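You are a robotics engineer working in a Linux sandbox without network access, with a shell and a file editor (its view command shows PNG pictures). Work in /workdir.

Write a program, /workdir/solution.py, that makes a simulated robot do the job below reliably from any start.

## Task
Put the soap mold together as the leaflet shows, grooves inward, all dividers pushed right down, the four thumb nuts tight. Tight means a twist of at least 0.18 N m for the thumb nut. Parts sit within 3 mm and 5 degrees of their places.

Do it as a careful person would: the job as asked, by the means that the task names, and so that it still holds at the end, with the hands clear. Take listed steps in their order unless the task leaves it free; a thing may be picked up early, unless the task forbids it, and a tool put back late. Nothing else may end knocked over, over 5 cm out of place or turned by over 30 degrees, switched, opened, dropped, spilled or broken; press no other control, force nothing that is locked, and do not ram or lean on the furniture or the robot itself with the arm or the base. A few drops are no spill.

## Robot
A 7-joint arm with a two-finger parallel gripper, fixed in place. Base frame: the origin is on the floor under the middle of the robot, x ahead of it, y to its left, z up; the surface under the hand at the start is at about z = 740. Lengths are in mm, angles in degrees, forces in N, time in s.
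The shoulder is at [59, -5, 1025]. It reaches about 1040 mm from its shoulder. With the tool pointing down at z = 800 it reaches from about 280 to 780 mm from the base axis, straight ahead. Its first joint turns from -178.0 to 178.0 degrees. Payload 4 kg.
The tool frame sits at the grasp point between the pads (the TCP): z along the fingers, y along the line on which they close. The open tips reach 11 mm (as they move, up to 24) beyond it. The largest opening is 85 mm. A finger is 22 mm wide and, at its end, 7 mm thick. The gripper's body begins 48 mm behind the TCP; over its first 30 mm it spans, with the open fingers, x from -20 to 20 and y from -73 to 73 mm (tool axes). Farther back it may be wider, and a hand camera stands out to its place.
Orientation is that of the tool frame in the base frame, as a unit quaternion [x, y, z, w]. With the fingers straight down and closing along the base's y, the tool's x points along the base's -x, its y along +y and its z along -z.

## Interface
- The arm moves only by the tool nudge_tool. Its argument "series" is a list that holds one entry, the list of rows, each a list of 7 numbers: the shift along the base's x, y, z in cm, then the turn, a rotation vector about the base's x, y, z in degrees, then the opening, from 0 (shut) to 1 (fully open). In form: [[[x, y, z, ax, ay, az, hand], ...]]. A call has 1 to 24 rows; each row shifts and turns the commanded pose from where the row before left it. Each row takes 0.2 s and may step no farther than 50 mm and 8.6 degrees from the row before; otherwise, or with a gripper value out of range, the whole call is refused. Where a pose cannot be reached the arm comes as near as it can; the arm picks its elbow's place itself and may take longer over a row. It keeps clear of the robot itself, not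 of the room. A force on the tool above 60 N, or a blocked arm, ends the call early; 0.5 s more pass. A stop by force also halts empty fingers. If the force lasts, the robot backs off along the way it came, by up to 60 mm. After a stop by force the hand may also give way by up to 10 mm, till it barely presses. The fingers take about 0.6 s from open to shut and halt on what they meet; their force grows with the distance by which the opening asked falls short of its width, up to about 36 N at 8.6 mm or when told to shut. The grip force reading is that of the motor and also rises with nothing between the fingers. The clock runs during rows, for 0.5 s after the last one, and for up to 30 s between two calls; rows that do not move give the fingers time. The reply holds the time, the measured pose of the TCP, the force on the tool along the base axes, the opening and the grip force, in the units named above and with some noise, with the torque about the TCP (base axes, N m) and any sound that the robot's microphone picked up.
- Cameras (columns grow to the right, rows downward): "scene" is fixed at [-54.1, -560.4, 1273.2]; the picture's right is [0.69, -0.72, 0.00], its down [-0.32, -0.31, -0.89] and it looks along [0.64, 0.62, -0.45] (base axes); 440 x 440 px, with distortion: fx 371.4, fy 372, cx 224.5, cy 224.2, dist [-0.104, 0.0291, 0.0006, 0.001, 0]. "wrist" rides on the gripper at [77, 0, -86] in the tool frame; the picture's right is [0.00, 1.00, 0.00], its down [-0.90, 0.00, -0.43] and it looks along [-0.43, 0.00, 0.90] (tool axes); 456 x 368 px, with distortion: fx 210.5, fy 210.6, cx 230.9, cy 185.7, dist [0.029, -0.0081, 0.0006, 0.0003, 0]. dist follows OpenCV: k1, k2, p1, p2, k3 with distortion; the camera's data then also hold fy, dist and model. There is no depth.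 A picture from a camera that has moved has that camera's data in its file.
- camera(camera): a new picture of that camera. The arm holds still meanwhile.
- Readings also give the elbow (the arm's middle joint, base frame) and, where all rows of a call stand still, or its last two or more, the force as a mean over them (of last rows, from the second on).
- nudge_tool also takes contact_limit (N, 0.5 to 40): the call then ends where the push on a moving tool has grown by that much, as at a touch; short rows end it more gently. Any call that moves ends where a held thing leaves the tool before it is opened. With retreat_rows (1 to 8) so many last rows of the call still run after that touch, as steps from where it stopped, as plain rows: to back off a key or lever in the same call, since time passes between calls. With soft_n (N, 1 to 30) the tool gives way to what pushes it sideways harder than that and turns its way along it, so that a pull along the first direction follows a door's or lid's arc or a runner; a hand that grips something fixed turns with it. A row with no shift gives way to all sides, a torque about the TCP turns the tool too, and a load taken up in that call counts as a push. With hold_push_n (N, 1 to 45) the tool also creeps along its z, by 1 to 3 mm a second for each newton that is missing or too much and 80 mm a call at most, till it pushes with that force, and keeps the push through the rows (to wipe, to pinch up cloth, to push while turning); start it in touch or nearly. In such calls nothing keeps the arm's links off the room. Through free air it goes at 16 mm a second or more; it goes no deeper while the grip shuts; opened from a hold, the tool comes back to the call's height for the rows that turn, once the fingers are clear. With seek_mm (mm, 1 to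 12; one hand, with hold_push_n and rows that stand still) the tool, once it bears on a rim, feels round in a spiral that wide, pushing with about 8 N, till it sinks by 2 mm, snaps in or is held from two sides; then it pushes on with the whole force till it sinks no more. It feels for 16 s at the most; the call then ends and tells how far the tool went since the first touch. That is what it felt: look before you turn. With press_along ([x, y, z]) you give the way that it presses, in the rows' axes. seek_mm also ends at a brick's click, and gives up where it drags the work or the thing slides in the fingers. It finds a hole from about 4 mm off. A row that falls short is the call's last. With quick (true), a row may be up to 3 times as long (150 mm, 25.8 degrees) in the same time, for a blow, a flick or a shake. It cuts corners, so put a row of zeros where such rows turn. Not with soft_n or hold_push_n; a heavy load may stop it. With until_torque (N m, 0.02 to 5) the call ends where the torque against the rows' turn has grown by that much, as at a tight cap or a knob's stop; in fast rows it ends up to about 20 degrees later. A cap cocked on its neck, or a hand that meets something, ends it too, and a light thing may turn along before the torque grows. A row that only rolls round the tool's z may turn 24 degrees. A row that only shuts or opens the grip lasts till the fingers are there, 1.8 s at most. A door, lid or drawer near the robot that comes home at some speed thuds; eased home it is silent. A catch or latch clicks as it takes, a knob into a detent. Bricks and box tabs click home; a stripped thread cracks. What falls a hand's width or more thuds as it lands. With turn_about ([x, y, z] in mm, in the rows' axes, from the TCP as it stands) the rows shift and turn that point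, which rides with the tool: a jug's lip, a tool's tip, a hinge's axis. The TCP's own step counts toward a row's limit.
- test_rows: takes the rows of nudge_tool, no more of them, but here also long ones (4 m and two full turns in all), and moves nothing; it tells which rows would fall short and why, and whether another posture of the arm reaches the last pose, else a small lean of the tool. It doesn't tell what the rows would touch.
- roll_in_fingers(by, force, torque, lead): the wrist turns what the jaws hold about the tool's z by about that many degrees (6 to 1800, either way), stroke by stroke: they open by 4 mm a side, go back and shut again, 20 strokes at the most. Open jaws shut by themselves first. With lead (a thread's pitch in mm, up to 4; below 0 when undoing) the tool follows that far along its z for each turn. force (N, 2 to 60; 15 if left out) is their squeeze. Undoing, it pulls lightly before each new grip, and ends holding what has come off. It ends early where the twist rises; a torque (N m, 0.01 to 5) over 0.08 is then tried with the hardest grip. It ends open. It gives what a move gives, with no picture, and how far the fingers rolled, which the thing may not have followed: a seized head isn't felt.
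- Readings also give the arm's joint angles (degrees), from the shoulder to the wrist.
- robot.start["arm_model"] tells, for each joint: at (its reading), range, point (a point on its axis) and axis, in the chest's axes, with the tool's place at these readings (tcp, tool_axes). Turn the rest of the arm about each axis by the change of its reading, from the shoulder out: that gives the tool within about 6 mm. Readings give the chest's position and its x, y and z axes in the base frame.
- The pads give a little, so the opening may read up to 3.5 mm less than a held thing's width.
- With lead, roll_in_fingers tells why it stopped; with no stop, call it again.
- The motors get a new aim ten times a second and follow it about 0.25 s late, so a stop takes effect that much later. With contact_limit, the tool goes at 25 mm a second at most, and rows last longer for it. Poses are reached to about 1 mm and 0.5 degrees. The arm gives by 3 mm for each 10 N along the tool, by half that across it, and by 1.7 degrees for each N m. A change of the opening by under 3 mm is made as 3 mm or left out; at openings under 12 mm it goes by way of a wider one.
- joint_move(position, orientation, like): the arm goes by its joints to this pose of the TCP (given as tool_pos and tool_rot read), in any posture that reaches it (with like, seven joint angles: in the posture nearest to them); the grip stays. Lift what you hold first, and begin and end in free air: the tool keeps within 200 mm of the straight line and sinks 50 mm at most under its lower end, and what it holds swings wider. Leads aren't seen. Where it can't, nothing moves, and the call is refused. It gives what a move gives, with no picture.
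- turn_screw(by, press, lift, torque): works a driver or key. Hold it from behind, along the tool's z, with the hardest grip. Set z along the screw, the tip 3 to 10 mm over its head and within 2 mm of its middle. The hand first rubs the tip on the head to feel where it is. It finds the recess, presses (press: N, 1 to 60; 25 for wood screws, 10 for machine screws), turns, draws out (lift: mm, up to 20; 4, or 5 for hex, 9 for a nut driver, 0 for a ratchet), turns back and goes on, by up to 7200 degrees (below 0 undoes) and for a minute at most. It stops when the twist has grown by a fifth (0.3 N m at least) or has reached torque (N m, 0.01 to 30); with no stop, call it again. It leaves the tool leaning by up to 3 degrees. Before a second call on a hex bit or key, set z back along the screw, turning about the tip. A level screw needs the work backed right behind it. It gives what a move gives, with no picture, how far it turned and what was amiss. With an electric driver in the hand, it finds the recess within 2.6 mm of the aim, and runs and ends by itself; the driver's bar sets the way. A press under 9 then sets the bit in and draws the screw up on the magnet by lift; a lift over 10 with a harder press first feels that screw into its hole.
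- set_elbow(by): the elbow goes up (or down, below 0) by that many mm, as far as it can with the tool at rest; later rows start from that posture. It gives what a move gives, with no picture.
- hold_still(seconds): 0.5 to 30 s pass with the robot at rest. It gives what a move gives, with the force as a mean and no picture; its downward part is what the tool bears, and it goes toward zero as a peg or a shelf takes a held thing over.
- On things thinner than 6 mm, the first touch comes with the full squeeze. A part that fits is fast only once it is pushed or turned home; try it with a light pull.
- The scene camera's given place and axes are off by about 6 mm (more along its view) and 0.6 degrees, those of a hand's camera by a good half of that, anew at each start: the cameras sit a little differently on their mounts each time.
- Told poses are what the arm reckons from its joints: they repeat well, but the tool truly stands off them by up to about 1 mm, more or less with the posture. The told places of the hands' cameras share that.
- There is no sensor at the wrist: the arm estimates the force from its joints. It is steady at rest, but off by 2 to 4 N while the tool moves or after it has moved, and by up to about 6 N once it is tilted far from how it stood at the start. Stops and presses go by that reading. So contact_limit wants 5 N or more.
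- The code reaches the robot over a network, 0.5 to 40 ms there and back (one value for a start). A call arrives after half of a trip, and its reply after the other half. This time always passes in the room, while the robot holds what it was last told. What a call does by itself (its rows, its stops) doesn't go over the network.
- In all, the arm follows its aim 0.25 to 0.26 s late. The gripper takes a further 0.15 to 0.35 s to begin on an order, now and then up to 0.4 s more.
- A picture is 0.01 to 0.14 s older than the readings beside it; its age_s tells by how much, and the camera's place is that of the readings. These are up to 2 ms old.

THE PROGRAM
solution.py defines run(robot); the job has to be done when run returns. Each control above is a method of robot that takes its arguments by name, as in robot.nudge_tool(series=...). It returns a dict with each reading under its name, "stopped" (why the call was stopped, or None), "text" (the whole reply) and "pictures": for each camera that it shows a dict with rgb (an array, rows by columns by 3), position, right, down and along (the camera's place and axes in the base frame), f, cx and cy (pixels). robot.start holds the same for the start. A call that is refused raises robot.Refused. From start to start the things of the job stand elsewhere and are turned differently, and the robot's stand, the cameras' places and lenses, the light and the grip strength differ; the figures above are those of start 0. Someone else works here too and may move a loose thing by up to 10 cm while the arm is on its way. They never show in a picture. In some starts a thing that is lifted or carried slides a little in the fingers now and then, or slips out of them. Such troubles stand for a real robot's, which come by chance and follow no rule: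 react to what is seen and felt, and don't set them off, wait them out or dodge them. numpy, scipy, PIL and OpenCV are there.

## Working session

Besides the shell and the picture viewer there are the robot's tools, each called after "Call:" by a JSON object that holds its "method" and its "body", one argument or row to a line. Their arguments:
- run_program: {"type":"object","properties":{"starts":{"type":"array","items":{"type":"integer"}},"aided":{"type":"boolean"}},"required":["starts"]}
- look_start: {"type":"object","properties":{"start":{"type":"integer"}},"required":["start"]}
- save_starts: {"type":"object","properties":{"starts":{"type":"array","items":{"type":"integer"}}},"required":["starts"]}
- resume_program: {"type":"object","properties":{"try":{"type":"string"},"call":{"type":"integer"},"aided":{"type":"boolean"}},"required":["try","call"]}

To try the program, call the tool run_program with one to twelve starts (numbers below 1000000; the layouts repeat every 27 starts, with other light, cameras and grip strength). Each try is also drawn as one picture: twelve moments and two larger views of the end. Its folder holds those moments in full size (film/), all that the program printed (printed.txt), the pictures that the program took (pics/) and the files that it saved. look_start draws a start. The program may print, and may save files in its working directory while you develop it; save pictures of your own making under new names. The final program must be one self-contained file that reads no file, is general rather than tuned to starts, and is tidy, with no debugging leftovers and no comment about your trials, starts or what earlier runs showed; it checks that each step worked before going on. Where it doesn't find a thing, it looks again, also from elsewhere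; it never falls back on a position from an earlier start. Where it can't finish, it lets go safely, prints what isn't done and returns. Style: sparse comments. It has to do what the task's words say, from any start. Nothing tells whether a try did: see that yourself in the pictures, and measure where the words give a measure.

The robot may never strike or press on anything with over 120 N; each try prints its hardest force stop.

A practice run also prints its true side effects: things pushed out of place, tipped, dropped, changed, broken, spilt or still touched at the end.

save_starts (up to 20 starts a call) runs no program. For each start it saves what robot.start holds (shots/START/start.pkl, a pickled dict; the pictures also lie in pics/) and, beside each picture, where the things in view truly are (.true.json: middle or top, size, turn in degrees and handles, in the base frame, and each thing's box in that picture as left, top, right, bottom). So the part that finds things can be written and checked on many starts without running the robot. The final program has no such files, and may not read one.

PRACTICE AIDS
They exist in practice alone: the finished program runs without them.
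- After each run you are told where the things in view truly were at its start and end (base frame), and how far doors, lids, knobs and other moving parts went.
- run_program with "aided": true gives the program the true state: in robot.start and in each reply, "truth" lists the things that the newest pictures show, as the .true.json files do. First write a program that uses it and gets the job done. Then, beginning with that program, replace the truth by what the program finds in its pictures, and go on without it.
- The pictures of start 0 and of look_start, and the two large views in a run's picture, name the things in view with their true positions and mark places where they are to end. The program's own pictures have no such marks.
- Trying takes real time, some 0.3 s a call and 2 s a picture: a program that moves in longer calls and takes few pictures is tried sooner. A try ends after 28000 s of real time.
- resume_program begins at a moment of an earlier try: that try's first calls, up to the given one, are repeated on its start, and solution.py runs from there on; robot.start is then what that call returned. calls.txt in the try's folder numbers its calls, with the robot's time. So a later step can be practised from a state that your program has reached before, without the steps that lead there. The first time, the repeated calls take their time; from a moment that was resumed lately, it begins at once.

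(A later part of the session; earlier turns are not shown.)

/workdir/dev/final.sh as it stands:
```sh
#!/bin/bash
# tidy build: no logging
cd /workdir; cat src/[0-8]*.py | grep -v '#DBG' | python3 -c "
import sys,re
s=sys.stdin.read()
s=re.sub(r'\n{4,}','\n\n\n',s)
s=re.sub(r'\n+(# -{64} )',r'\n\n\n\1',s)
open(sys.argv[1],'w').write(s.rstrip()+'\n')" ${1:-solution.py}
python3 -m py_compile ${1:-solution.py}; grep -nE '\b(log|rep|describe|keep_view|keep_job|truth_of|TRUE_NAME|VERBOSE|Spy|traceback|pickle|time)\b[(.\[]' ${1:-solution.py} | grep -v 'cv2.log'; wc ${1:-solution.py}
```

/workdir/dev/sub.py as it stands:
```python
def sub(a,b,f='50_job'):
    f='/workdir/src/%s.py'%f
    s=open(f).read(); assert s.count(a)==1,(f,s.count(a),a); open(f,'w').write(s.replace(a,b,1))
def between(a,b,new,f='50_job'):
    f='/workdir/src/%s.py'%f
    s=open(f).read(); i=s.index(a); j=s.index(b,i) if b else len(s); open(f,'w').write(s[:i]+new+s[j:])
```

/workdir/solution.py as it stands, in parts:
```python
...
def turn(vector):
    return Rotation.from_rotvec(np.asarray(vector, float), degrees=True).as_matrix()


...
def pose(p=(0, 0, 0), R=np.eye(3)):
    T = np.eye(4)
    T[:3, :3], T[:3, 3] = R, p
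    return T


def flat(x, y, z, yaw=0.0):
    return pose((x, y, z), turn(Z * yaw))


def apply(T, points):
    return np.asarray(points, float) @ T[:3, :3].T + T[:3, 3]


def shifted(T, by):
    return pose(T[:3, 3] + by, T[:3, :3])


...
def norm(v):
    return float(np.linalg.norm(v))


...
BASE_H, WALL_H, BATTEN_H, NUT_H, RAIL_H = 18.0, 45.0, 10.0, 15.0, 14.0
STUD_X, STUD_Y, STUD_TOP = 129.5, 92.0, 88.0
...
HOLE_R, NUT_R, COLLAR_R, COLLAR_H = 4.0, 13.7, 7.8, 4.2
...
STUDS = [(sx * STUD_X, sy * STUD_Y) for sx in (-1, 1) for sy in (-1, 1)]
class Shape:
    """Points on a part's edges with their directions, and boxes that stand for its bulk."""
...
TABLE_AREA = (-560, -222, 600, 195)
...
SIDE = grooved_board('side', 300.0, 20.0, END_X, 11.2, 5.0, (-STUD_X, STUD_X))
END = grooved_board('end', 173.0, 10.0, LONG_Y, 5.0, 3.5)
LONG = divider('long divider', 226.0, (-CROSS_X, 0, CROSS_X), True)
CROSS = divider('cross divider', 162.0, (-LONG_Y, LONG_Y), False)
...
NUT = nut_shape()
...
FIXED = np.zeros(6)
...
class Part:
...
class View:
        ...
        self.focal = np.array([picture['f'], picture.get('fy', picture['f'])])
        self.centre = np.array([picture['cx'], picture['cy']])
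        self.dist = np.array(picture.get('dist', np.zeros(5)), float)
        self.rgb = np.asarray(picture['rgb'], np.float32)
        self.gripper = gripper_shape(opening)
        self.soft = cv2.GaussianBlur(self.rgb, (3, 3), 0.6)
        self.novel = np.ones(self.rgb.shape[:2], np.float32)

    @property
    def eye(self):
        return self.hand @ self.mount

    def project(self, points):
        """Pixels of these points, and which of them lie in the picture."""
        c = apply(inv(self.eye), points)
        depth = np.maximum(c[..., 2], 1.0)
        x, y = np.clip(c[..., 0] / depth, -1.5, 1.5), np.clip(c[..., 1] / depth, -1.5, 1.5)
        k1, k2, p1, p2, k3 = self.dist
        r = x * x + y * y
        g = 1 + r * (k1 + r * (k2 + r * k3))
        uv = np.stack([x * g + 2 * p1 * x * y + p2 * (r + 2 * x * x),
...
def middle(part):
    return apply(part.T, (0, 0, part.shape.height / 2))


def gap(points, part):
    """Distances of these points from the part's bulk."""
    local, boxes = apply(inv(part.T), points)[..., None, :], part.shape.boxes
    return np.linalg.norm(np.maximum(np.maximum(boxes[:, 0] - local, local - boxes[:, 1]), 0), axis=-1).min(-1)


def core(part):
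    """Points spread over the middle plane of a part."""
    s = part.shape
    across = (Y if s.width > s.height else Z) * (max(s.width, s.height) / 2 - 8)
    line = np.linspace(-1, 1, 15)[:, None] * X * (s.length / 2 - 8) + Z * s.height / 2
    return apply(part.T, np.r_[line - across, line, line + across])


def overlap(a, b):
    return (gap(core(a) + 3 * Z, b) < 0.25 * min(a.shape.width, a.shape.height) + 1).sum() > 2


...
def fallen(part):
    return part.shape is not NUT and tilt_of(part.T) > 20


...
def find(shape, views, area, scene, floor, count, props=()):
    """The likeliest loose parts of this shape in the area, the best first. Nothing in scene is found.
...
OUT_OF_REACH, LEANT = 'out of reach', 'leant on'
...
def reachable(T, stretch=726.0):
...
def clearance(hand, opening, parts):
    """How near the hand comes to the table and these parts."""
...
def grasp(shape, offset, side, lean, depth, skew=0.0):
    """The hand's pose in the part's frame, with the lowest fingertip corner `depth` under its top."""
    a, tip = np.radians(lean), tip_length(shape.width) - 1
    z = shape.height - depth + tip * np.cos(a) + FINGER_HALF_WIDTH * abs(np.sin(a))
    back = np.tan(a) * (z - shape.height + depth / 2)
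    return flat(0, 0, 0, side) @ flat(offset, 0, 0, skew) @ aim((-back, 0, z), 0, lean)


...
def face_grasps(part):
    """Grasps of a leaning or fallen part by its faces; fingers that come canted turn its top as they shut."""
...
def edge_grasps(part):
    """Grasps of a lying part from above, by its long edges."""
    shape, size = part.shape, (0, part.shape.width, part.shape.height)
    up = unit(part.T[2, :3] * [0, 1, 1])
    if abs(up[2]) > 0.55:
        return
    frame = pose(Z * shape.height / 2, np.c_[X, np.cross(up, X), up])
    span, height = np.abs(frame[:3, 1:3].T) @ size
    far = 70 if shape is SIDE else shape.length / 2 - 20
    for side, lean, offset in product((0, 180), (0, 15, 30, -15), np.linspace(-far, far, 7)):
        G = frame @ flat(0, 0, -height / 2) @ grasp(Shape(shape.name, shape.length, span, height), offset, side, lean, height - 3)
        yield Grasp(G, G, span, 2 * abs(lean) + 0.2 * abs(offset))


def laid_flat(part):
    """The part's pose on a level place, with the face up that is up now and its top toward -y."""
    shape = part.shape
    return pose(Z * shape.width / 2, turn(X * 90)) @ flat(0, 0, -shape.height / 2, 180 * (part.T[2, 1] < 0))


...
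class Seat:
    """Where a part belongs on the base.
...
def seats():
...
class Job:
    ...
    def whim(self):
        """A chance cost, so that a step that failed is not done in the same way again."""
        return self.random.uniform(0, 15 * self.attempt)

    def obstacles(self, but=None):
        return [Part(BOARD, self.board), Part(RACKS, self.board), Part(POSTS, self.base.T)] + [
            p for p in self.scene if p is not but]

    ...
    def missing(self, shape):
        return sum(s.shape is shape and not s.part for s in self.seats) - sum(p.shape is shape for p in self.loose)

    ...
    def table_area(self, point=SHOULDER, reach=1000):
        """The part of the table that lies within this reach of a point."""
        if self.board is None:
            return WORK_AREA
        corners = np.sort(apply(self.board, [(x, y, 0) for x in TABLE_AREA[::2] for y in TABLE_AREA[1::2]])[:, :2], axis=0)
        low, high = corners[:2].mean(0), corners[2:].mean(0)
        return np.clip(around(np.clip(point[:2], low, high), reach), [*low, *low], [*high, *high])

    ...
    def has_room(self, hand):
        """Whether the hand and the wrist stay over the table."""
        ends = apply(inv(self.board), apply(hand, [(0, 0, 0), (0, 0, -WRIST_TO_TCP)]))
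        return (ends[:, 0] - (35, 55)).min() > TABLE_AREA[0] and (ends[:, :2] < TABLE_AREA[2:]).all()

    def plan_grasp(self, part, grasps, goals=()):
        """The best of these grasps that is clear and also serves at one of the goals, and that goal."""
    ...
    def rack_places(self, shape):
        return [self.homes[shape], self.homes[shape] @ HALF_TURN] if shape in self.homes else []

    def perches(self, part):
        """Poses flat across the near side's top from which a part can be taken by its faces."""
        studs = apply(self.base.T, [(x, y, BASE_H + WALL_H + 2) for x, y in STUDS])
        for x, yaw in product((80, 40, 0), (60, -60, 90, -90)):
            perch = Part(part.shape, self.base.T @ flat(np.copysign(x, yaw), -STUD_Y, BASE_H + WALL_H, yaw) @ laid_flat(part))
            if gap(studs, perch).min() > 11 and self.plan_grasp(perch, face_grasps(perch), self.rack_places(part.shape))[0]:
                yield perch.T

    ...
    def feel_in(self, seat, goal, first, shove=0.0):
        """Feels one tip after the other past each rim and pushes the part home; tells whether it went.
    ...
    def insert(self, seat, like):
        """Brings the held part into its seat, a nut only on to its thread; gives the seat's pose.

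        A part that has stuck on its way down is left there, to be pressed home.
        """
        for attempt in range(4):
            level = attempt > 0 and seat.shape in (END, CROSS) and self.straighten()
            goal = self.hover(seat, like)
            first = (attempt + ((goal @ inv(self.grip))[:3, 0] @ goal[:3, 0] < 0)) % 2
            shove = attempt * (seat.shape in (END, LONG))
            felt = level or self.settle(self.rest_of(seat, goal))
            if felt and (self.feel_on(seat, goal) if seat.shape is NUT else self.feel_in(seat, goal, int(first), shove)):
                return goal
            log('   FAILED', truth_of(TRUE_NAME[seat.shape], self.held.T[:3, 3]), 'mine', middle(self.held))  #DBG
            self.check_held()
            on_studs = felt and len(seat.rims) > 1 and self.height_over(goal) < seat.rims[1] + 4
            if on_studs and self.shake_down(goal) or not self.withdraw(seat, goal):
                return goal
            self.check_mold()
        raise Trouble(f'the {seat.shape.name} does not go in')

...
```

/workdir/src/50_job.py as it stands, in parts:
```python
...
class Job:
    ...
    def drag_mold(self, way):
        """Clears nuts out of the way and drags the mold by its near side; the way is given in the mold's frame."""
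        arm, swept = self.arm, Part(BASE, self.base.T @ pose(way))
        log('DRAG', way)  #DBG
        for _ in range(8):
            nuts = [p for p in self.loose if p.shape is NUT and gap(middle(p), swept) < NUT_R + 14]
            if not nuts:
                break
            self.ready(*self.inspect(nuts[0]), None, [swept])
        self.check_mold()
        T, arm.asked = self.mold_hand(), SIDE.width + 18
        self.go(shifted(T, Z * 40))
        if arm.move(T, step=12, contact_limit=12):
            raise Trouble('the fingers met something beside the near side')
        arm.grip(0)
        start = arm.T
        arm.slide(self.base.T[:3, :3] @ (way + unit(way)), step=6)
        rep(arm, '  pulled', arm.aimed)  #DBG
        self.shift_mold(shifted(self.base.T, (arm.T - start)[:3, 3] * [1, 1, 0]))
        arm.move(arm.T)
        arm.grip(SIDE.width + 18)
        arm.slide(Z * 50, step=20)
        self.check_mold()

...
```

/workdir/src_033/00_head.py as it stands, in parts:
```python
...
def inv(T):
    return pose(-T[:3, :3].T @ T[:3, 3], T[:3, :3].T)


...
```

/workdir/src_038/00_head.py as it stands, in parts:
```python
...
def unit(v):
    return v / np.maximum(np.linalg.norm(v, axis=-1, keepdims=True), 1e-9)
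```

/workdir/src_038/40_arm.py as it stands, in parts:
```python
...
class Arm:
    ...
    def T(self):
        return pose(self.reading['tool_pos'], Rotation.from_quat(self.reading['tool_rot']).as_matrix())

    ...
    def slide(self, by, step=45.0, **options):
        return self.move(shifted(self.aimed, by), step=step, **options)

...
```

```bash
cd /workdir && grep -n "DROPPED\|=== seat\|RETRY\|PUSH\|near cross\|level cross\|READY cross\|DRAG\|pulled\|   base" runs/038_start555/log.txt | cut -c1-190 | sed -n '/seat 6/,/seat 9/p' | head -70; wc -l /tmp/rA.txt /tmp/rB.txt
```

```text
295: 467 === seat 6 cross divider call 299 [19.6, 25.4, 8.4, 113.4, -3.2, 16.5, -4.0]
298: 473   near cross divider [ 621.5 -225.4  749.9] yaw -0.30 rp [-0.2  0. ] sup 0.85/281 | true d [ 0.5 -0.3  1.4] yaw 0 tilt 0 1.0
300: 473   level cross divider [ 621.3 -225.3  748.8] yaw -0.32 rp [-0.  0.] sup 0.88/286 | true d [ 0.3 -0.3  0.3] yaw 0 tilt 0 0.3
307: 484 RETRY a part slipped out of the fingers 
308: 484 === seat 6 cross divider call 310 [2.6, 43.3, 5.0, 66.5, -3.7, 70.3, 2.2]
312: 490    base base [646.3  52.6 749. ] yaw -89.92 rp [-0. -0.] sup 0.82/266 | true d [ 0.3  0.6 -0. ] yaw -90 tilt 0
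323: 498   DROPPED [644.89   3.67 878.84] cross divider [ 643.  -124.9  749.4] yaw 3.99 rp [-105.5    0.2] sup 0.66/314 | true d [  0.5   4.7 -22.6] yaw 4 tilt 42
326: 532   near cross divider [ 642.  -123.4  755.1] yaw 3.70 rp [-104.9    1.2] sup 0.64/173 | true d [ -0.5   6.2 -16.7] yaw 4 tilt 42 1.0
330: 532   level cross divider [ 642.3 -122.5  750. ] yaw 4.05 rp [-42.2   0.2] sup 0.84/243 | true d [0.3 0.6 0.7] yaw 4 tilt 42 5
331: 532   READY cross divider [ 642.3 -122.5  750. ] yaw 4.05 rp [-42.2   0.2] sup 0.84/243 | true d [0.3 0.6 0.7] yaw 4 tilt 42 None False
332: 532 DRAG [-25.  -0.  -0.]
336: 566    base base [646.5  52.4 749. ] yaw -89.85 rp [-0. -0.] sup 0.86/230 | true d [0.5 0.4 0. ] yaw -90 tilt 0
338: 577   pulled [552.7  98.9 813.5] err [-0.2 -6.6  0.2] [-0.41  0.32 -1.1 ] F [3.2, -10.3, 3.0] [0.42, 0.43, -0.44] w 20.1 26.7 
342: 586    base base [646.2  71.4 749. ] yaw -90.89 rp [ 0. -0.] sup 0.36/190 | true d [ 1.2  2.4 -0. ] yaw -92 tilt 0
346: 591   near cross divider [ 642.4 -124.2  750.4] yaw 1.75 rp [-49.3   2.1] sup 0.35/258 | true d [ 0.5 -1.2 14.1] yaw -1 tilt 90 0.6
352: 591   level cross divider [ 642.1 -128.4  749.9] yaw -0.96 rp [-90.7  -0.3] sup 0.91/325 | true d [ 0.5  0.1 -1.4] yaw -1 tilt 90 5
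353: 591   READY cross divider [ 642.1 -128.4  749.9] yaw -0.96 rp [-90.7  -0.3] sup 0.91/325 | true d [ 0.5  0.1 -1.4] yaw -1 tilt 90 None False
354: 591 DRAG [-25.  -0.  -0.]
358: 621    base base [644.8  69.2 749. ] yaw -91.32 rp [-0.  0.] sup 0.79/291 | true d [-0.2  0.2  0. ] yaw -92 tilt 0
360: 632   pulled [553.9 120.  811.6] err [ 0.  -6.3 -0.2] [-0.59  0.08 -1.13] F [0.5, -9.9, 3.0] [0.49, 0.01, -0.37] w 20.1 26.3 
378: 653    base base [644.  85. 749.] yaw -93.23 rp [-0. -0.] sup 0.80/303 | true d [-0. -0. -0.] yaw -93 tilt 0
382: 658   near cross divider [ 642.4 -128.6  749.8] yaw -0.89 rp [-86.3   0.1] sup 0.67/337 | true d [ 0.7 -0.2  0.3] yaw -1 tilt 90 1.0
388: 658   level cross divider [ 642.3 -128.4  749.3] yaw -0.81 rp [-89.9  -0.7] sup 0.91/323 | true d [ 0.6  0.1 -1.6] yaw -1 tilt 90 5
389: 658   READY cross divider [ 642.3 -128.4  749.3] yaw -0.81 rp [-89.9  -0.7] sup 0.91/323 | true d [ 0.6  0.1 -1.6] yaw -1 tilt 90 None False
390: 658 DRAG [-25.  -0.  -0.]
394: 691    base base [644.3  85.3 748.9] yaw -93.15 rp [-0. -0.] sup 0.81/294 | true d [ 0.3  0.3 -0.1] yaw -93 tilt 0
396: 702   pulled [554.9 137.1 811.8] err [ 0.3 -7.8 -0.2] [-0.43 -0.1  -1.09] F [1.0, -10.5, 2.4] [0.18, 0.12, -0.48] w 20.1 27.0 
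414: 723    base base [644.  100.3 749. ] yaw -94.85 rp [-0. -0.] sup 0.74/281 | true d [-0.   0.3 -0. ] yaw -95 tilt 0
418: 728   near cross divider [ 642.2 -128.5  749.4] yaw -0.80 rp [-87.2  -0. ] sup 0.73/335 | true d [ 0.5 -0.  -0.4] yaw -1 tilt 90 1.0
424: 728   level cross divider [ 642.2 -128.3  749.3] yaw -0.73 rp [-90.4  -0.8] sup 0.85/325 | true d [ 0.5  0.2 -1.8] yaw -1 tilt 90 5
425: 728   READY cross divider [ 642.2 -128.3  749.3] yaw -0.73 rp [-90.4  -0.8] sup 0.85/325 | true d [ 0.5  0.2 -1.8] yaw -1 tilt 90 (array([  0.  , -20.8 ,  22.37, -89.63,   0.  ,   0.  ]
433: 777   near cross divider [568.8 169.1 814.5] yaw 24.75 rp [-90.5  -0.2] sup 0.79/292 | true d [0.4 0.5 0.4] yaw 25 tilt 90 1.0
435: 777   level cross divider [569.  169.1 814.1] yaw 24.78 rp [-90.   -0.2] sup 0.84/242 | true d [0.6 0.5 0.1] yaw 25 tilt 90 5
436: 777   READY cross divider [569.  169.1 814.1] yaw 24.78 rp [-90.   -0.2] sup 0.84/242 | true d [0.6 0.5 0.1] yaw 25 tilt 90 (array([ -35.  ,   -9.18,   43.19, -168.  ,   -0.  ,   -0.  ]
452: 828   near cross divider [ 619.6 -224.8  751. ] yaw -0.26 rp [-0.3 -0. ] sup 0.87/290 | true d [0.6 0.3 2.5] yaw 0 tilt 0 1.0
454: 828   level cross divider [ 619.3 -224.7  748.9] yaw -0.28 rp [-0. -0.] sup 0.88/289 | true d [0.3 0.3 0.4] yaw 0 tilt 0 0.3
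474: 870    base base [644.  100.1 749. ] yaw -94.87 rp [-0. -0.] sup 0.83/283 | true d [ 0.   0.1 -0. ] yaw -95 tilt 0
476: 870 === seat 7 cross divider call 473 [25.2, 26.9, 8.7, 110.2, 0.2, 18.8, -10.1]
477: 870 DRAG [ -0. -24.  -0.]
503: 921    base base [643.7 100.  749. ] yaw -94.87 rp [-0. -0.] sup 0.79/277 | true d [-0.3 -0.   0. ] yaw -95 tilt 0
505: 932   pulled [533.5 137.6 813.5] err [ 4.8 -0.2  0.7] [ 0.22 -0.16  0.07] F [10.0, -1.5, 0.6] [0.15, 0.35, 0.13] w 20.1 27.0 
509: 941    base base [623.9 102.4 749. ] yaw -94.60 rp [-0. -0.] sup 0.81/352 | true d [-0.1  0.4  0. ] yaw -95 tilt 0
513: 947   near cross divider [ 621.4 -263.2  750.6] yaw -0.25 rp [-0.2  0.1] sup 0.82/285 | true d [ 0.5 -0.1  2.1] yaw 0 tilt 0 1.0
515: 947   level cross divider [ 621.2 -263.1  748.8] yaw -0.29 rp [-0.  0.] sup 0.87/278 | true d [ 0.2 -0.1  0.3] yaw 0 tilt 0 0.3
535: 989    base base [623.4 102.7 749.1] yaw -94.46 rp [-0. -0.] sup 0.75/316 | true d [-0.6  0.7  0.1] yaw -95 tilt 0
537: 989 === seat 8 cross divider call 553 [10.0, 21.8, 5.8, 119.9, -4.5, 13.6, 1.4]
540: 995   near cross divider [ 620.6 -301.2  750.4] yaw -0.27 rp [-0.1  0.3] sup 0.80/275 | true d [-0.3 -0.2  1.9] yaw 0 tilt 0 1.0
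542: 995   level cross divider [ 620.5 -301.2  748.8] yaw -0.29 rp [-0.  0.] sup 0.84/275 | true d [-0.5 -0.2  0.3] yaw 0 tilt 0 0.3
550:1007 RETRY a part slipped out of the fingers 
551:1007 === seat 8 cross divider call 564 [-2.1, 40.7, 4.6, 71.5, -3.2, 68.0, 3.4]
555:1013    base base [624.2 102.6 749.1] yaw -94.52 rp [-0. -0.] sup 0.81/325 | true d [0.2 0.6 0.1] yaw -95 tilt 0
568:1020   DROPPED [624.34 -44.02 879.54] cross divider [ 613.3 -102.6  770.3] yaw 165.37 rp [114.5  -0. ] sup 0.79/458 | true d [ 0.4 -0.8  0.9] yaw -15 tilt 116
571:1053   near cross divider [ 613.2 -102.5  770.2] yaw 165.46 rp [114.1  -0. ] sup 0.75/193 | true d [ 0.3 -0.7  1. ] yaw -15 tilt 116 1.0
577:1053   level cross divider [ 613.3 -102.1  770.2] yaw 165.50 rp [115.2  -0. ] sup 0.77/194 | true d [ 0.4 -0.3  0.6] yaw -15 tilt 116 5
578:1053   READY cross divider [ 613.3 -102.1  770.2] yaw 165.50 rp [115.2  -0. ] sup 0.77/194 | true d [ 0.4 -0.3  0.6] yaw -15 tilt 116 None False
579:1053 DRAG [-25.  -0.  -0.]
583:1087    base base [623.  102.3 749. ] yaw -94.40 rp [-0. -0.] sup 0.89/253 | true d [-1.   0.3  0. ] yaw -95 tilt 0
585:1098   pulled [535.5 155.  813.1] err [ 0.4 -7.9 -0. ] [-0.39  0.2  -0.96] F [-1.4, -11.5, 2.5] [0.04, 0.19, -0.39] w 20.1 26.7 
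603:1123    base base [624.7 119.  749.1] yaw -96.18 rp [-0. -0.] sup 0.80/311 | true d [ 0.7 -0.   0.1] yaw -96 tilt 0
607:1128   near cross divider [ 613.3 -102.1  770.8] yaw 165.43 rp [114.8  -0.2] sup 0.76/194 | true d [ 0.4 -0.4  1.3] yaw -15 tilt 116 1.0
609:1128   level cross divider [ 613.5 -101.3  770.8] yaw 165.39 rp [116.7  -0. ] sup 0.89/194 | true d [0.5 0.2 0.6] yaw -15 tilt 116 5
610:1128   READY cross divider [ 613.5 -101.3  770.8] yaw 165.39 rp [116.7  -0. ] sup 0.89/194 | true d [0.5 0.2 0.6] yaw -15 tilt 116 (array([  61.  ,   10.31,   17.3 ,    0.  ,   94.39, -1
616:1142 RETRY a part slipped out of the fingers 
617:1142 === seat 8 cross divider call 613 [-4.4, 41.2, 4.9, 92.3, -3.4, 46.9, -4.3]
621:1149    base base [624.8 119.4 749.1] yaw -96.11 rp [-0. -0.] sup 0.75/300 | true d [0.8 0.4 0.1] yaw -96 tilt 0
633:1159   DROPPED [ 613.51 -102.43  815.15] cross divider [605.4 -99.6 751.8] yaw 154.19 rp [92.7 -0.2] sup 0.87/481 | true d [ 0.1 -0.4 -0.2] yaw -26 tilt 90
634:1159 DRAG [ -0. -12.  -0.]
638:1193    base base [625.  119.2 749.1] yaw -96.13 rp [-0. -0.] sup 0.77/310 | true d [1.  0.2 0.1] yaw -96 tilt 0
640:1204   pulled [527.9 158.3 812.6] err [ 4.3 -0.7  0. ] [-0.01 -0.48  0.  ] F [9.9, -3.0, -0.4] [0.18, 0.25, 0.22] w 20.1 27.1 
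644:1213    base base [617.  120.4 749. ] yaw -95.87 rp [-0. -0.] sup 0.82/254 | true d [-0.  -0.6  0. ] yaw -96 tilt 0
  15 /tmp/rA.txt
  29 /tmp/rB.txt
  44 total
```

```bash
cd /workdir && python3 - <<'E'
exec(open('dev/sub.py').read())
sub("arm.slide(self.base.T[:3, :3] @ (way + unit(way)), step=6)","arm.slide(self.base.T[:3, :3] @ (way + 5 * unit(way)), step=6)",'50_job')
E
cat /tmp/rA.txt | cut -c1-110; echo; head -32 /tmp/rB.txt | cut -c1-110; diff src_038/30_search.py src_AB/30_search.py
```

```text
019_start11 16 side OK  e 1.5 tilt 0/0 yaw -179/-179 sup 0.84/1057 m 0.84 t 1
019_start11 42 end OK  e 1.7 tilt 55/58 yaw -179/-179 sup 0.87/624 m 0.46 t 40
019_start11 49 end OK  e 1.2 tilt 1/0 yaw 1/1 sup 0.73/490 m 0.73 t 41
019_start11 56 long  OK  e 1.4 tilt 90/90 yaw 152/-28 sup 0.84/684 m 0.84 t 40
019_start11 63 long  OK  e 1.4 tilt 1/3 yaw 1/1 sup 0.81/819 m 0.81 t 1
019_start11 70 cross OK  e 1.9 tilt 3/3 yaw 1/1 sup 0.83/471 m 0.83 t 1
019_start11 77 cross OK  e 0.5 tilt 91/93 yaw 2/2 sup 0.81/559 m 0.81 t 65
019_start11 84 cross OK  e 0.8 tilt 2/3 yaw 1/1 sup 0.80/585 m 0.80 t 2
019_start12 16 side OK  e 1.1 tilt 89/90 yaw -169/-169 sup 0.94/697 m 0.94 t 130
019_start12 23 side OK  e 0.8 tilt 89/90 yaw -169/-169 sup 0.90/697 m 0.90 t 157
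019_start12 35 end OK  e 1.3 tilt 0/0 yaw -180/-180 sup 0.94/498 m 0.94 t 3
019_start12 42 end OK  e 1.8 tilt 1/0 yaw -180/-180 sup 0.92/509 m 0.90 t 2
019_start12 49 long  OK  e 0.3 tilt 91/90 yaw 152/-28 sup 0.89/700 m 0.89 t 64
019_start12 56 long  OK  e 1.0 tilt 3/3 yaw 0/0 sup 0.81/592 m 0.81 t 85
019_start12 63 cross OK  e 0.7 tilt 87/86 yaw -1/-1 sup 0.84/435 m 0.84 t 96

019_start11 16 side OK  e 1.5 tilt 0/0 yaw -179/-179 sup 0.84/1057 m 0.84 t 1
019_start11 42 end NONE [([699.0, 265.0, 765.0], -179.0, 58)]
019_start11 49 end OK  e 1.2 tilt 1/0 yaw 1/1 sup 0.73/490 m 0.73 t 29
019_start11 56 long  OK  e 1.4 tilt 90/90 yaw 152/-28 sup 0.84/684 m 0.84 t 34
019_start11 63 long  OK  e 1.4 tilt 1/3 yaw 1/1 sup 0.81/819 m 0.81 t 1
019_start11 70 cross OK  e 1.9 tilt 3/3 yaw 1/1 sup 0.83/471 m 0.83 t 1
019_start11 77 cross OK  e 0.5 tilt 91/93 yaw 2/2 sup 0.81/559 m 0.81 t 32
019_start11 84 cross OK  e 0.8 tilt 2/3 yaw 1/1 sup 0.80/585 m 0.80 t 1
019_start12 16 side OK  e 1.1 tilt 89/90 yaw -169/-169 sup 0.94/697 m 0.94 t 85
019_start12 23 side OK  e 0.8 tilt 89/90 yaw -169/-169 sup 0.90/697 m 0.90 t 104
019_start12 35 end OK  e 1.3 tilt 0/0 yaw -180/-180 sup 0.94/498 m 0.94 t 2
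019_start12 42 end OK  e 1.8 tilt 1/0 yaw -180/-180 sup 0.92/509 m 0.90 t 2
019_start12 49 long  OK  e 0.3 tilt 91/90 yaw 152/-28 sup 0.89/700 m 0.89 t 70
019_start12 56 long  OK  e 1.0 tilt 3/3 yaw 0/0 sup 0.81/592 m 0.81 t 97
019_start12 63 cross OK  e 0.7 tilt 87/86 yaw 179/-1 sup 0.84/435 m 0.84 t 48
019_start12 70 cross OK  e 1.5 tilt 93/94 yaw 0/0 sup 0.84/522 m 0.84 t 68
019_start12 77 cross OK  e 2.1 tilt 0/0 yaw -0/0 sup 0.84/405 m 0.84 t 1
019_start15 16 side OK  e 1.3 tilt 0/0 yaw 7/7 sup 0.85/930 m 0.85 t 3
019_start15 23 side OK  e 1.7 tilt 1/0 yaw 7/7 sup 0.86/884 m 0.86 t 3
019_start15 30 end OK  e 1.4 tilt 0/0 yaw 180/180 sup 0.84/496 m 0.84 t 2
019_start15 37 end OK  e 1.5 tilt 1/0 yaw 180/180 sup 0.90/620 m 0.88 t 2
019_start15 44 long  OK  e 1.1 tilt 0/0 yaw -1/0 sup 0.87/603 m 0.87 t 2
019_start15 51 long  OK  e 0.5 tilt 3/3 yaw -0/0 sup 0.83/765 m 0.73 t 1
019_start15 58 cross OK  e 1.8 tilt 0/0 yaw -0/0 sup 0.82/396 m 0.82 t 2
019_start15 65 cross OK  e 1.8 tilt 0/0 yaw -0/0 sup 0.83/518 m 0.83 t 2
019_start15 74 cross OK  e 0.6 tilt 1/0 yaw -0/0 sup 0.86/482 m 0.86 t 2
019_start17 16 side OK  e 1.4 tilt 0/0 yaw -180/180 sup 0.87/749 m 0.87 t 3
019_start17 23 side OK  e 0.8 tilt 8/8 yaw 45/45 sup 0.89/906 m 0.89 t 103
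019_start17 30 end OK  e 0.8 tilt 1/0 yaw -180/180 sup 0.86/554 m 0.86 t 2
019_start17 37 end NONE [([566.0, 456.0, 771.0], 180.0, 0), ([527.0, 249.0, 772.0], 30.0, 90)]
019_start17 44 long  OK  e 1.0 tilt 1/0 yaw 0/0 sup 0.91/870 m 0.91 t 1
79a80,103
>     def lines(self, length, count):
>         """The ends of the best straight edges that have the part's colour beside them."""
>         along = np.linspace(-0.5, 0.5, 14)[:, None] * length
>         best, yaws = np.zeros(self.size, np.float32), np.zeros(self.size, np.float32)
>         for yaw in np.linspace(0, np.pi, int(length / 1.5), endpoint=False):
>             way = np.array([np.cos(yaw), np.sin(yaw)])
>             edge = self.cos * np.float32(np.cos(2 * yaw)) + self.sin * np.float32(np.sin(2 * yaw))
>             beside = [self.mean(self.colour, along[::2] * way + way[::-1] * (-s, s)) for s in (-3, 3)]
>             score = np.maximum(self.mean(edge, along * way), 0) * np.maximum(*beside)
>             yaws[score > best] = yaw
>             best = np.maximum(best, score)
>         for cell, xy in self.peaks(best, count, 0.1, 2):
>             ends = np.outer((-length / 2, length / 2), (np.cos(yaws[cell]), np.sin(yaws[cell])))
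>             cv2.polylines(best, [np.int32(cell + 1.5 * ends / CELL)[:, ::-1].copy()], False, 0, 4)
>             yield xy + ends
> 
>     def bears_out(self, points):
>         """How well an edge runs along these rows of points, at each of them."""
>         i, j = np.moveaxis(np.round((points - self.corner) / CELL - 0.5).astype(int), -1, 0)
>         inside = (i >= 0) & (i < self.size[0]) & (j >= 0) & (j < self.size[1])
>         i, j, way = i * inside + self.margin, j * inside + self.margin, points[..., -1:, :] - points[..., :1, :]
>         angle = 2 * np.arctan2(way[..., 1], way[..., 0])
>         return inside * (self.cos[i, j] * np.cos(angle) + self.sin[i, j] * np.sin(angle))
> 
213,214c237,264
< def fallen_guesses(shape, views, area):
<     """Poses to try for a fallen part, from its outline at several levels."""
---
> def long_edges(shape, views, area, count, z=790.0):
>     """Frames with x along the likeliest long edges of a part, which may run at any slope."""
>     plans, eyes, found = [Plan([v], shape, z, area) for v in views], [v.eye[:3, 3] for v in views], []
> 
>     def strength(points):
>         return sum(plan.bears_out((eye + (points - eye) * (z - eye[2]) / (points[..., 2:] - eye[2]))[..., :2])
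>                    for plan, eye in zip(plans, eyes))
> 
>     heights = np.array([h for h in product(np.arange(TABLE_Z, 900, 3), repeat=2) if abs(h[0] - h[1]) < 0.45 * shape.length])
>     for plan, eye in zip(plans, eyes):
>         for ends in plan.lines(0.7 * shape.length, 5):
>             tips = eye + (np.c_[ends, [z, z]] - eye) * (heights[..., None] - eye[2]) / (z - eye[2])
>             a, b = tips[strength(np.linspace(tips[:, 0], tips[:, 1], 24, axis=1)).mean(1).argmax()]
>             way = unit(b - a)
>             line = (a + b) / 2 + np.linspace(-1, 1, 101)[:, None] * shape.length * way
>             scores = np.convolve(strength(line), np.ones(50) / 50, 'same')
>             across = unit(np.cross(Z, way))
>             found.append((scores.max(), pose(line[scores.argmax()], np.c_[way, across, np.cross(way, across)])))
>     edges = []
>     for score, T in sorted(found, key=lambda f: -f[0]):
>         if all(norm((inv(E) @ T)[1:3, 3]) > 4 or abs(E[:3, 0] @ T[:3, 0]) < 0.995 for E in edges):
>             edges.append(T)
>             log('     edge %.2f' % score, T[:3, 3], T[:3, 0]) if VERBOSE else 0  #DBG
>     return edges[:count]
> 
> 
> def guesses_fallen(shape, views, area):
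>     """Poses to try for a fallen part: from its outline at several levels, and from single edges."""
216c266
<     for z in (755, 770, 790, 810, 830, 855):
---
>     for z in (755, 770, 790, 810, 830, 855) if 'A' in os.environ['M'] else ():
222a273,274
>     for edge, roll, side in product(long_edges(shape, views, area, 10), range(0, 360, 24), (-1, 1)) if 'B' in os.environ['M'] else ():
>         yield edge @ pose(R=turn(X * roll)) @ flat(0, side * shape.width / 2, 0)
243c295
<     tries = [fitted(plain, T) for T in fallen_guesses(shape, views, area)]
---
>     tries = [fitted(plain, T) for T in guesses_fallen(shape, views, area)]
```

```bash
cd /workdir && grep -n "spread" src/*.py dev/dbg.py | cut -c1-160; for f in src/*.py; do awk -v f=$f 'length($0)>120 && !/#DBG/ {print f":"NR": "$0}' $f; done
```

```text
src/20_vision.py:26:        self.support, self.seen, self.spread = 0.0, 0, np.full(6, np.inf)
src/20_vision.py:189:    spread = np.sqrt(np.diag(np.linalg.inv(H))).reshape(-1, 6)
src/20_vision.py:192:        part.seen, part.spread = int(seen[i].sum()), spread[i]
src/30_search.py:109:    """Points spread over the middle plane of a part."""
src/50_job.py:251:    def mold_views(self, spread=60, eye_z=1000):
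src/50_job.py:252:        points = [apply(self.base.T, (x, -10, 60)) for x in (-spread, spread)]
src/50_job.py:257:        for spread, eye_z in ((60, 1000), (130, 1060), (30, 1120)):
src/50_job.py:258:            views = self.mold_views(spread, eye_z)
src/20_vision.py:62:         for shape, T in [(p.shape, p.T) for p in parts + self.carried] + [(self.gripper, self.hand)] if len(points) else ():
src/30_search.py:138:     """A factor against a part that is neither plainly seen nor borne on all sides by the table or the props, if given."""
src/30_search.py:142:     feet = np.r_[own[np.min([own[:, 2] - TABLE_Z] + [gap(own, p) for p in props], axis=0) < 5], theirs[gap(theirs, part) < 3]]
src/30_search.py:166:     cells = np.moveaxis(np.mgrid[-half - play:half + play + 1, -half - play:half + play + 1, 0:1][..., 0], 0, -1) + centre
src/30_search.py:177:     drums = [np.r_[ring * (r - 1) + Z * (z + 1), ring * (r - 1) + Z * (NUT_H - 1)] for r, z in ((COLLAR_R, 0), (NUT_R, COLLAR_H))]
src/30_search.py:180:         T, score = pose((*centre[:2], height), turn(Z * way) @ turn(Y * tilt)) @ flat(0, 0, -NUT_H / 2), np.zeros((1, 1))
src/30_search.py:186:             score = score + cv2.matchTemplate(patch, mask.astype(np.float32), cv2.TM_CCORR) / (len(patches) * np.pi * NUT_R ** 2)
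src/30_search.py:191:     ways += [([(z + NUT_R - 0.3, quarter + way, 90) for z in levels for way in range(-45, 45, 15)], (0.3, 2, 2, 8, 1, 0), 0.11)
src/30_search.py:251:     starts = [T for p in leaders(tries, 3) for T in ways_round(Part(shape, p.T @ about_middle(shape, 180 * X * (p.T[2, 2] < 0))))]
src/30_search.py:301:     return max([part] + tries, key=lambda p: (p.support - 0.08 * (p is not part)) * min(1, p.seen / (0.8 * part.seen + 1)))
src/40_arm.py:115:             stop = self.reading['stopped'] or next((s for s in (LEANT, OUT_OF_REACH) if s in self.reading['text']), None)
src/45_grasp.py:52:         cost = abs(lean) * (1 if lean > 0 else 2) + 0.3 * abs(offset - offsets[0]) + 40 * (1 - depth / depths[0]) + abs(skew)
src/45_grasp.py:60:     for side, lean, offset, depth, skew, cant in product((0, 180), range(0, 51, 10), (0, -30, 30, -55, 55), (10.5, 8.5, 6.5),
src/45_grasp.py:70:     for side, lean, offset, depth, cant in product((0, 180), (0, 25, -25), (0, 20, -20, 35, -35, 50, -50), (24, 15), cants):
src/45_grasp.py:88:         G = frame @ flat(0, 0, -height / 2) @ grasp(Shape(shape.name, shape.length, span, height), offset, side, lean, height - 3)
src/50_job.py:22:             + [Seat(LONG, (0, -s * LONG_Y, BASE_H, 90 + 90 * s), (0, STUD_Y - LONG_Y, WALL_H), [WALL_H], LONG.length / 2, 1.5)
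src/50_job.py:24:             + [Seat(CROSS, (s * CROSS_X, 0, BASE_H, 90), (6, 12, WALL_H), [WALL_H], CROSS.length / 2, 0.5) for s in (0, -1, 1)]
src/50_job.py:26:             + [Seat(NUT, (x, y, top + BATTEN_H), (0, -0.45 * y, 0), [NUT_H]) for x, y in (STUDS[i] for i in (0, 3, 1, 2))])
src/50_job.py:30: GROOVE_FEELERS = [(0, 0), (0.8, 0.5), (0.8, -0.5), (1.8, 0), (1, 2), (1, -2), (2.8, 0.5), (2.2, -2), (2.2, 2), (-1, 0), (3.8, 0)]
src/50_job.py:31: HOLE_FEELERS = [(0, 0)] + [(r * np.cos(a), r * np.sin(a)) for r, count, first in ((1.3, 6, 0), (2.4, 6, 0.5), (2.6, 6, 0), (3.6, 12, 0.5))
src/50_job.py:186:                 self.loose += find(shape, views, self.table_area(), self.scene_for(shape), self.floor, self.missing(shape), props)
src/50_job.py:193:         found = find(shape, views, self.table_area(T[:3, 3], 220), self.scene_for(shape), self.floor, 1, self.obstacles())
src/50_job.py:204:         corners = np.sort(apply(self.board, [(x, y, 0) for x in TABLE_AREA[::2] for y in TABLE_AREA[1::2]])[:, :2], axis=0)
src/50_job.py:367:             if all(reachable(shifted(T, Z * z)) for T, top in zip(ends, (45, 90)) for z in (0, top)) and self.has_room(ends[0]):
src/50_job.py:380:                     way += [(shifted(hand, 22 * out), opening)] + [(shifted(hand, 45 * out + Z * z), max(opening, 50)) for z in (0, 40)]
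src/50_job.py:392:             perch = Part(part.shape, self.base.T @ flat(np.copysign(x, yaw), -STUD_Y, BASE_H + WALL_H, yaw) @ laid_flat(part))
src/50_job.py:393:             if gap(studs, perch).min() > 11 and self.plan_grasp(perch, face_grasps(perch), self.rack_places(part.shape))[0]:
src/50_job.py:468:         spots = apply(self.board, [(x, y, 0) for x in range(-410, 411, 10) for y in range(-deep, min(deep, 100) + 1, 10)])
src/50_job.py:558:                 hands = [T for T in hands if all(reachable(shifted(T, by)) and clearance(shifted(T, by + 3 * Z), 0, others) > 1.5
src/50_job.py:559:                                                  for by in (0 * Z, 45 * Z, way / 2, way)) and self.has_room(shifted(T, way))]
src/50_job.py:561:                 if not hands or any(overlap(moved, p) for p in others) or apply(inv(self.board), core(moved))[:, 1].min() < -180:
src/50_job.py:566:                 rest = 0.4 * length if done else 350 + max(0, norm(middle(moved)[:2]) - 600) - 2 * min(room, 50) - 0.2 * length
src/50_job.py:661:         holders = {END: (SIDE, [(s * END_X, 5, 0) for s in (-1, 1)]), LONG: (END, [(s * LONG_Y, 1.5, 0) for s in (-1, 1)]),
src/50_job.py:780:             for moves in (zip(np.r_[2, 2, np.linspace(-1.2, -3.3, len(swing) - 2)], swing), [(-min(6.0, rim - 1), (0, 0))]):
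src/50_job.py:897:             if felt and (self.feel_on(seat, goal) if seat.shape is NUT else self.feel_in(seat, goal, int(first), shove)):
src/50_job.py:1006:             return clear, fallen(part) != bool(self.seats[0].part), flipped, norm((part.T - goal)[:3, 3]) + 5 * self.whim()
src/50_job.py:1109:         return [f'{count} x {name} to put in' for name, count in empty.items()] + [f'{len(self.untested)} x nut to make tight']
```

```bash
cd /workdir && cp solution.py /tmp/before.py && python3 - <<'E'
exec(open('dev/sub.py').read())
def wrap(f,a,marker,indent):
    """break the line holding a just before marker"""
    s=open('src/%s.py'%f).read().split('\n')
    i=[k for k,l in enumerate(s) if a in l and '#DBG' not in l];assert len(i)==1,(a,i)
    l=s[i[0]];k=l.rindex(marker);s[i[0]]=l[:k].rstrip()+'\n'+' '*indent+l[k:]
    open('src/%s.py'%f,'w').write('\n'.join(s))
W=wrap
W('30_search',"feet = np.r_[own","theirs[gap(",17)
W('30_search',"drums = [np.r_","for r, z in",13)
W('30_search',"ways += [([(z + NUT_R","(0.3, 2, 2, 8",14)
W('30_search',"starts = [T for p in leaders","for T in ways_round",14)
W('30_search',"return max([part] + tries","key=lambda",15)
W('45_grasp',"for side, lean, offset, depth, skew, cant in","(10.5, 8.5",56)
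sub("(10.5, 8.5, 6.5),\n                                                         (0, 8,","(10.5, 8.5, 6.5), (0, 8,",'45_grasp')
sub("\n"+" "*56+"(10.5","\n"+" "*57+"(10.5",'45_grasp')
W('45_grasp',"for side, lean, offset, depth, cant in product((0, 180), (0, 25","(24, 15), cants",51)
W('50_job',"+ [Seat(LONG","[WALL_H], LONG",20)
sub("LONG.length / 2, 1.5)\n               for s in both]","LONG.length / 2, 1.5) for s in both]",'50_job')
W('50_job',"+ [Seat(CROSS","for s in (0, -1, 1)",15)
W('50_job',"+ [Seat(NUT","for x, y in (STUDS",15)
W('50_job',"GROOVE_FEELERS = ","(2.8, 0.5)",18)
W('50_job',"HOLE_FEELERS = ","for r, count, first",27)
W('50_job',"self.loose += find(shape","self.missing(shape), props",35)
W('50_job',"found = find(shape, views, self.table_area(T","self.obstacles())",21)
W('50_job',"holders = {END","LONG: (END",19)
W('50_job',"to make tight","f'{len(self.untested)}",12)
W('50_job',"spots = apply(self.board","for y in range(-deep",35)
E
dev/final.sh >/dev/null; python3 -c "
import ast
print(ast.dump(ast.parse(open('/tmp/before.py').read()))==ast.dump(ast.parse(open('/workdir/solution.py').read())))"
python3 - <<'E'
import os;os.chdir('/workdir')
exec(open('dev/sub.py').read())
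sub("self.support, self.seen, self.spread = 0.0, 0, np.full(6, np.inf)\n        self.merit, self.slack = 0.0, FIXED","self.support, self.seen, self.merit, self.slack = 0.0, 0, 0.0, FIXED",'20_vision')
sub("    spread = np.sqrt(np.diag(np.linalg.inv(H))).reshape(-1, 6)\n","",'20_vision')
sub("part.seen, part.spread = int(seen[i].sum()), spread[i]","part.seen = int(seen[i].sum())",'20_vision')
sub("""        for shape, T in [(p.shape, p.T) for p in parts + self.carried] + [(self.gripper, self.hand)] if len(points) else ():
""","""        if not len(points):
            return out
        for shape, T in [(p.shape, p.T) for p in parts + self.carried] + [(self.gripper, self.hand)]:
""",'20_vision')
sub("A factor against a part that is neither plainly seen nor borne on all sides by the table or the props, if given.","A factor against a part that is neither plainly seen nor borne by the table or the props, if given.",'30_search')
sub("""    cells = np.moveaxis(np.mgrid[-half - play:half + play + 1, -half - play:half + play + 1, 0:1][..., 0], 0, -1) + centre
""","""    ticks = np.arange(-half - play, half + play + 1)
    cells = np.stack(np.meshgrid(ticks, ticks, 0, indexing='ij'), -1)[:, :, 0] + centre
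""",'30_search')
sub("""        T, score = pose((*centre[:2], height), turn(Z * way) @ turn(Y * tilt)) @ flat(0, 0, -NUT_H / 2), np.zeros((1, 1))
""","""        T = pose((*centre[:2], height), turn(Z * way) @ turn(Y * tilt)) @ flat(0, 0, -NUT_H / 2)
        score, area = np.zeros((1, 1)), len(patches) * np.pi * NUT_R ** 2
""",'30_search')
sub("cv2.TM_CCORR) / (len(patches) * np.pi * NUT_R ** 2)","cv2.TM_CCORR) / area",'30_search')
sub("""            stop = self.reading['stopped'] or next((s for s in (LEANT, OUT_OF_REACH) if s in self.reading['text']), None)
""","""            remarks = (remark for remark in (LEANT, OUT_OF_REACH) if remark in self.reading['text'])
            stop = self.reading['stopped'] or next(remarks, None)
""",'40_arm')
sub("""    @property
    def force(self):
        return np.array(self.reading['contact_force'])

""","""    force = property(lambda self: np.array(self.reading['contact_force']))  #DBG
""",'40_arm')
sub("""        cost = abs(lean) * (1 if lean > 0 else 2) + 0.3 * abs(offset - offsets[0]) + 40 * (1 - depth / depths[0]) + abs(skew)
""","""        cost = max(lean, -2 * lean) + 0.3 * abs(offset - offsets[0]) + 40 * (1 - depth / depths[0]) + abs(skew)
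""",'45_grasp')
sub("""    far = 70 if shape is SIDE else shape.length / 2 - 20
""","""    lying, far = Shape(shape.name, shape.length, span, height), 70 if shape is SIDE else shape.length / 2 - 20
""",'45_grasp')
sub("grasp(Shape(shape.name, shape.length, span, height), offset,","grasp(lying, offset,",'45_grasp')
sub("""        corners = np.sort(apply(self.board, [(x, y, 0) for x in TABLE_AREA[::2] for y in TABLE_AREA[1::2]])[:, :2], axis=0)
""","""        corners = np.sort(apply(self.board, list(product(TABLE_AREA[::2], TABLE_AREA[1::2], [0])))[:, :2], axis=0)
""",'50_job')
sub("""            if all(reachable(shifted(T, Z * z)) for T, top in zip(ends, (45, 90)) for z in (0, top)) and self.has_room(ends[0]):
""","""            if (all(reachable(shifted(T, Z * z)) for T, top in zip(ends, (45, 90)) for z in (0, top))
                    and self.has_room(ends[0])):
""",'50_job')
sub("""                    way += [(shifted(hand, 22 * out), opening)] + [(shifted(hand, 45 * out + Z * z), max(opening, 50)) for z in (0, 40)]
""","""                    way += [(shifted(hand, 22 * out), opening)]
                    way += [(shifted(hand, 45 * out + Z * z), max(opening, 50)) for z in (0, 40)]
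""",'50_job')
sub("""        for x, yaw in product((80, 40, 0), (60, -60, 90, -90)):
            perch = Part(part.shape, self.base.T @ flat(np.copysign(x, yaw), -STUD_Y, BASE_H + WALL_H, yaw) @ laid_flat(part))
            if gap(studs, perch).min() > 11 and self.plan_grasp(perch, face_grasps(perch), self.rack_places(part.shape))[0]:
""","""        homes = self.rack_places(part.shape)
        for x, yaw in product((80, 40, 0), (60, -60, 90, -90)):
            place = self.base.T @ flat(np.copysign(x, yaw), -STUD_Y, BASE_H + WALL_H, yaw)
            perch = Part(part.shape, place @ laid_flat(part))
            if gap(studs, perch).min() > 11 and self.plan_grasp(perch, face_grasps(perch), homes)[0]:
""",'50_job')
sub("""                hands = [T for T in hands if all(reachable(shifted(T, by)) and clearance(shifted(T, by + 3 * Z), 0, others) > 1.5
                                                 for by in (0 * Z, 45 * Z, way / 2, way)) and self.has_room(shifted(T, way))]
""","""                hands = [T for T in hands if self.has_room(shifted(T, way))
                         and all(reachable(shifted(T, by)) and clearance(shifted(T, by + 3 * Z), 0, others) > 1.5
                                 for by in (0 * Z, 45 * Z, way / 2, way))]
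""",'50_job')
sub("""                if not hands or any(overlap(moved, p) for p in others) or apply(inv(self.board), core(moved))[:, 1].min() < -180:
""","""                overhangs = apply(inv(self.board), core(moved))[:, 1].min() < -180
                if not hands or overhangs or any(overlap(moved, p) for p in others):
""",'50_job')
sub("""                rest = 0.4 * length if done else 350 + max(0, norm(middle(moved)[:2]) - 600) - 2 * min(room, 50) - 0.2 * length
""","""                far = max(0, norm(middle(moved)[:2]) - 600)
                rest = 0.4 * length if done else 350 + far - 2 * min(room, 50) - 0.2 * length
""",'50_job')
sub("""            for moves in (zip(np.r_[2, 2, np.linspace(-1.2, -3.3, len(swing) - 2)], swing), [(-min(6.0, rim - 1), (0, 0))]):
""","""            descent = np.r_[2, 2, np.linspace(-1.2, -3.3, len(swing) - 2)]
            for moves in (zip(descent, swing), [(-min(6.0, rim - 1), (0, 0))]):
""",'50_job')
sub("""            first = (attempt + ((goal @ inv(self.grip))[:3, 0] @ goal[:3, 0] < 0)) % 2""","""            first = int(attempt + ((goal @ inv(self.grip))[:3, 0] @ goal[:3, 0] < 0)) % 2""",'50_job')
sub("self.feel_in(seat, goal, int(first), shove)","self.feel_in(seat, goal, first, shove)",'50_job')
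sub("""            return clear, fallen(part) != bool(self.seats[0].part), flipped, norm((part.T - goal)[:3, 3]) + 5 * self.whim()
""","""            distance = norm((part.T - goal)[:3, 3]) + 5 * self.whim()
            return clear, fallen(part) != bool(self.seats[0].part), flipped, distance
""",'50_job')
sub("""        return [f'{count} x {name} to put in' for name, count in empty.items()] + [
            f'{len(self.untested)} x nut to make tight']""","""        steps = [f'{count} x {name} to put in' for name, count in empty.items()]
        return steps + [f'{len(self.untested)} x nut to make tight']""",'50_job')
import numpy as np
half,play=24,12;centre=np.array([1,2,3.])
a=np.moveaxis(np.mgrid[-half - play:half + play + 1, -half - play:half + play + 1, 0:1][..., 0], 0, -1) + centre
ticks = np.arange(-half - play, half + play + 1)
b=np.stack(np.meshgrid(ticks, ticks, 0, indexing='ij'), -1)[:, :, 0] + centre
print(a.shape,b.shape,(a==b).all())
E
dev/final.sh; awk 'length($0)>120 {print NR": "$0}' solution.py; grep -n -A8 "def opening" solution.py; grep -n "#" solution.py | grep -v "\-\-\-\-\-"
```

```text
True
(73, 73, 3) (73, 73, 3) True
418:# log(green / red), log(blue / green), least and greatest brightness; a batten looks paler where it glares
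724:            lights = [np.log(view.colours(apply(rival.T, notch), scene) + 5).mean(1) for notch in part.shape.notches]
  2148  13970 106024 solution.py
855:    def opening(self):
856-        return self.reading['grip_width']
857-
858-    def call(self, control, **arguments):
859-        try:
860-            self.reading = control(**arguments)
861-        except self.robot.Refused as refusal:
862-            raise Trouble(f'a move was refused ({refusal})') from refusal
863-
72:# A part's origin is the middle of its underside; x runs along it and its grooves face +y.
203:# in the frame of the board's top, whose y points away from the robot
418:# log(green / red), log(blue / green), least and greatest brightness; a batten looks paler where it glares
498:# rough height of the top of a loose part, and how loosely it may lie (mm and degrees)
588:    # blur takes about a millimetre off a patch
921:# half width and thickness of a finger from this far behind its tip
923:# distances behind the TCP and radii of balls that enclose the wrist
927:# the hand's pose in a part's frame before and after the pads have squared the part, and the opening that it needs
1089:# offsets (along the part, away from the blocked tip; across it) that are tried in turn
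1097:# offsets through which a tip is swung on a rim until it drops in
1493:        # the pads square the part and set it in the middle; only in their plane is it as it was seengrep: warning: stray \ before -
grep: warning: stray \ before -
grep: warning: stray \ before -
grep: warning: stray \ before -
```

```bash
cd /workdir && cp -r src src_039 && cp solution.py src_039/final.txt
```

```text
(no output)
```

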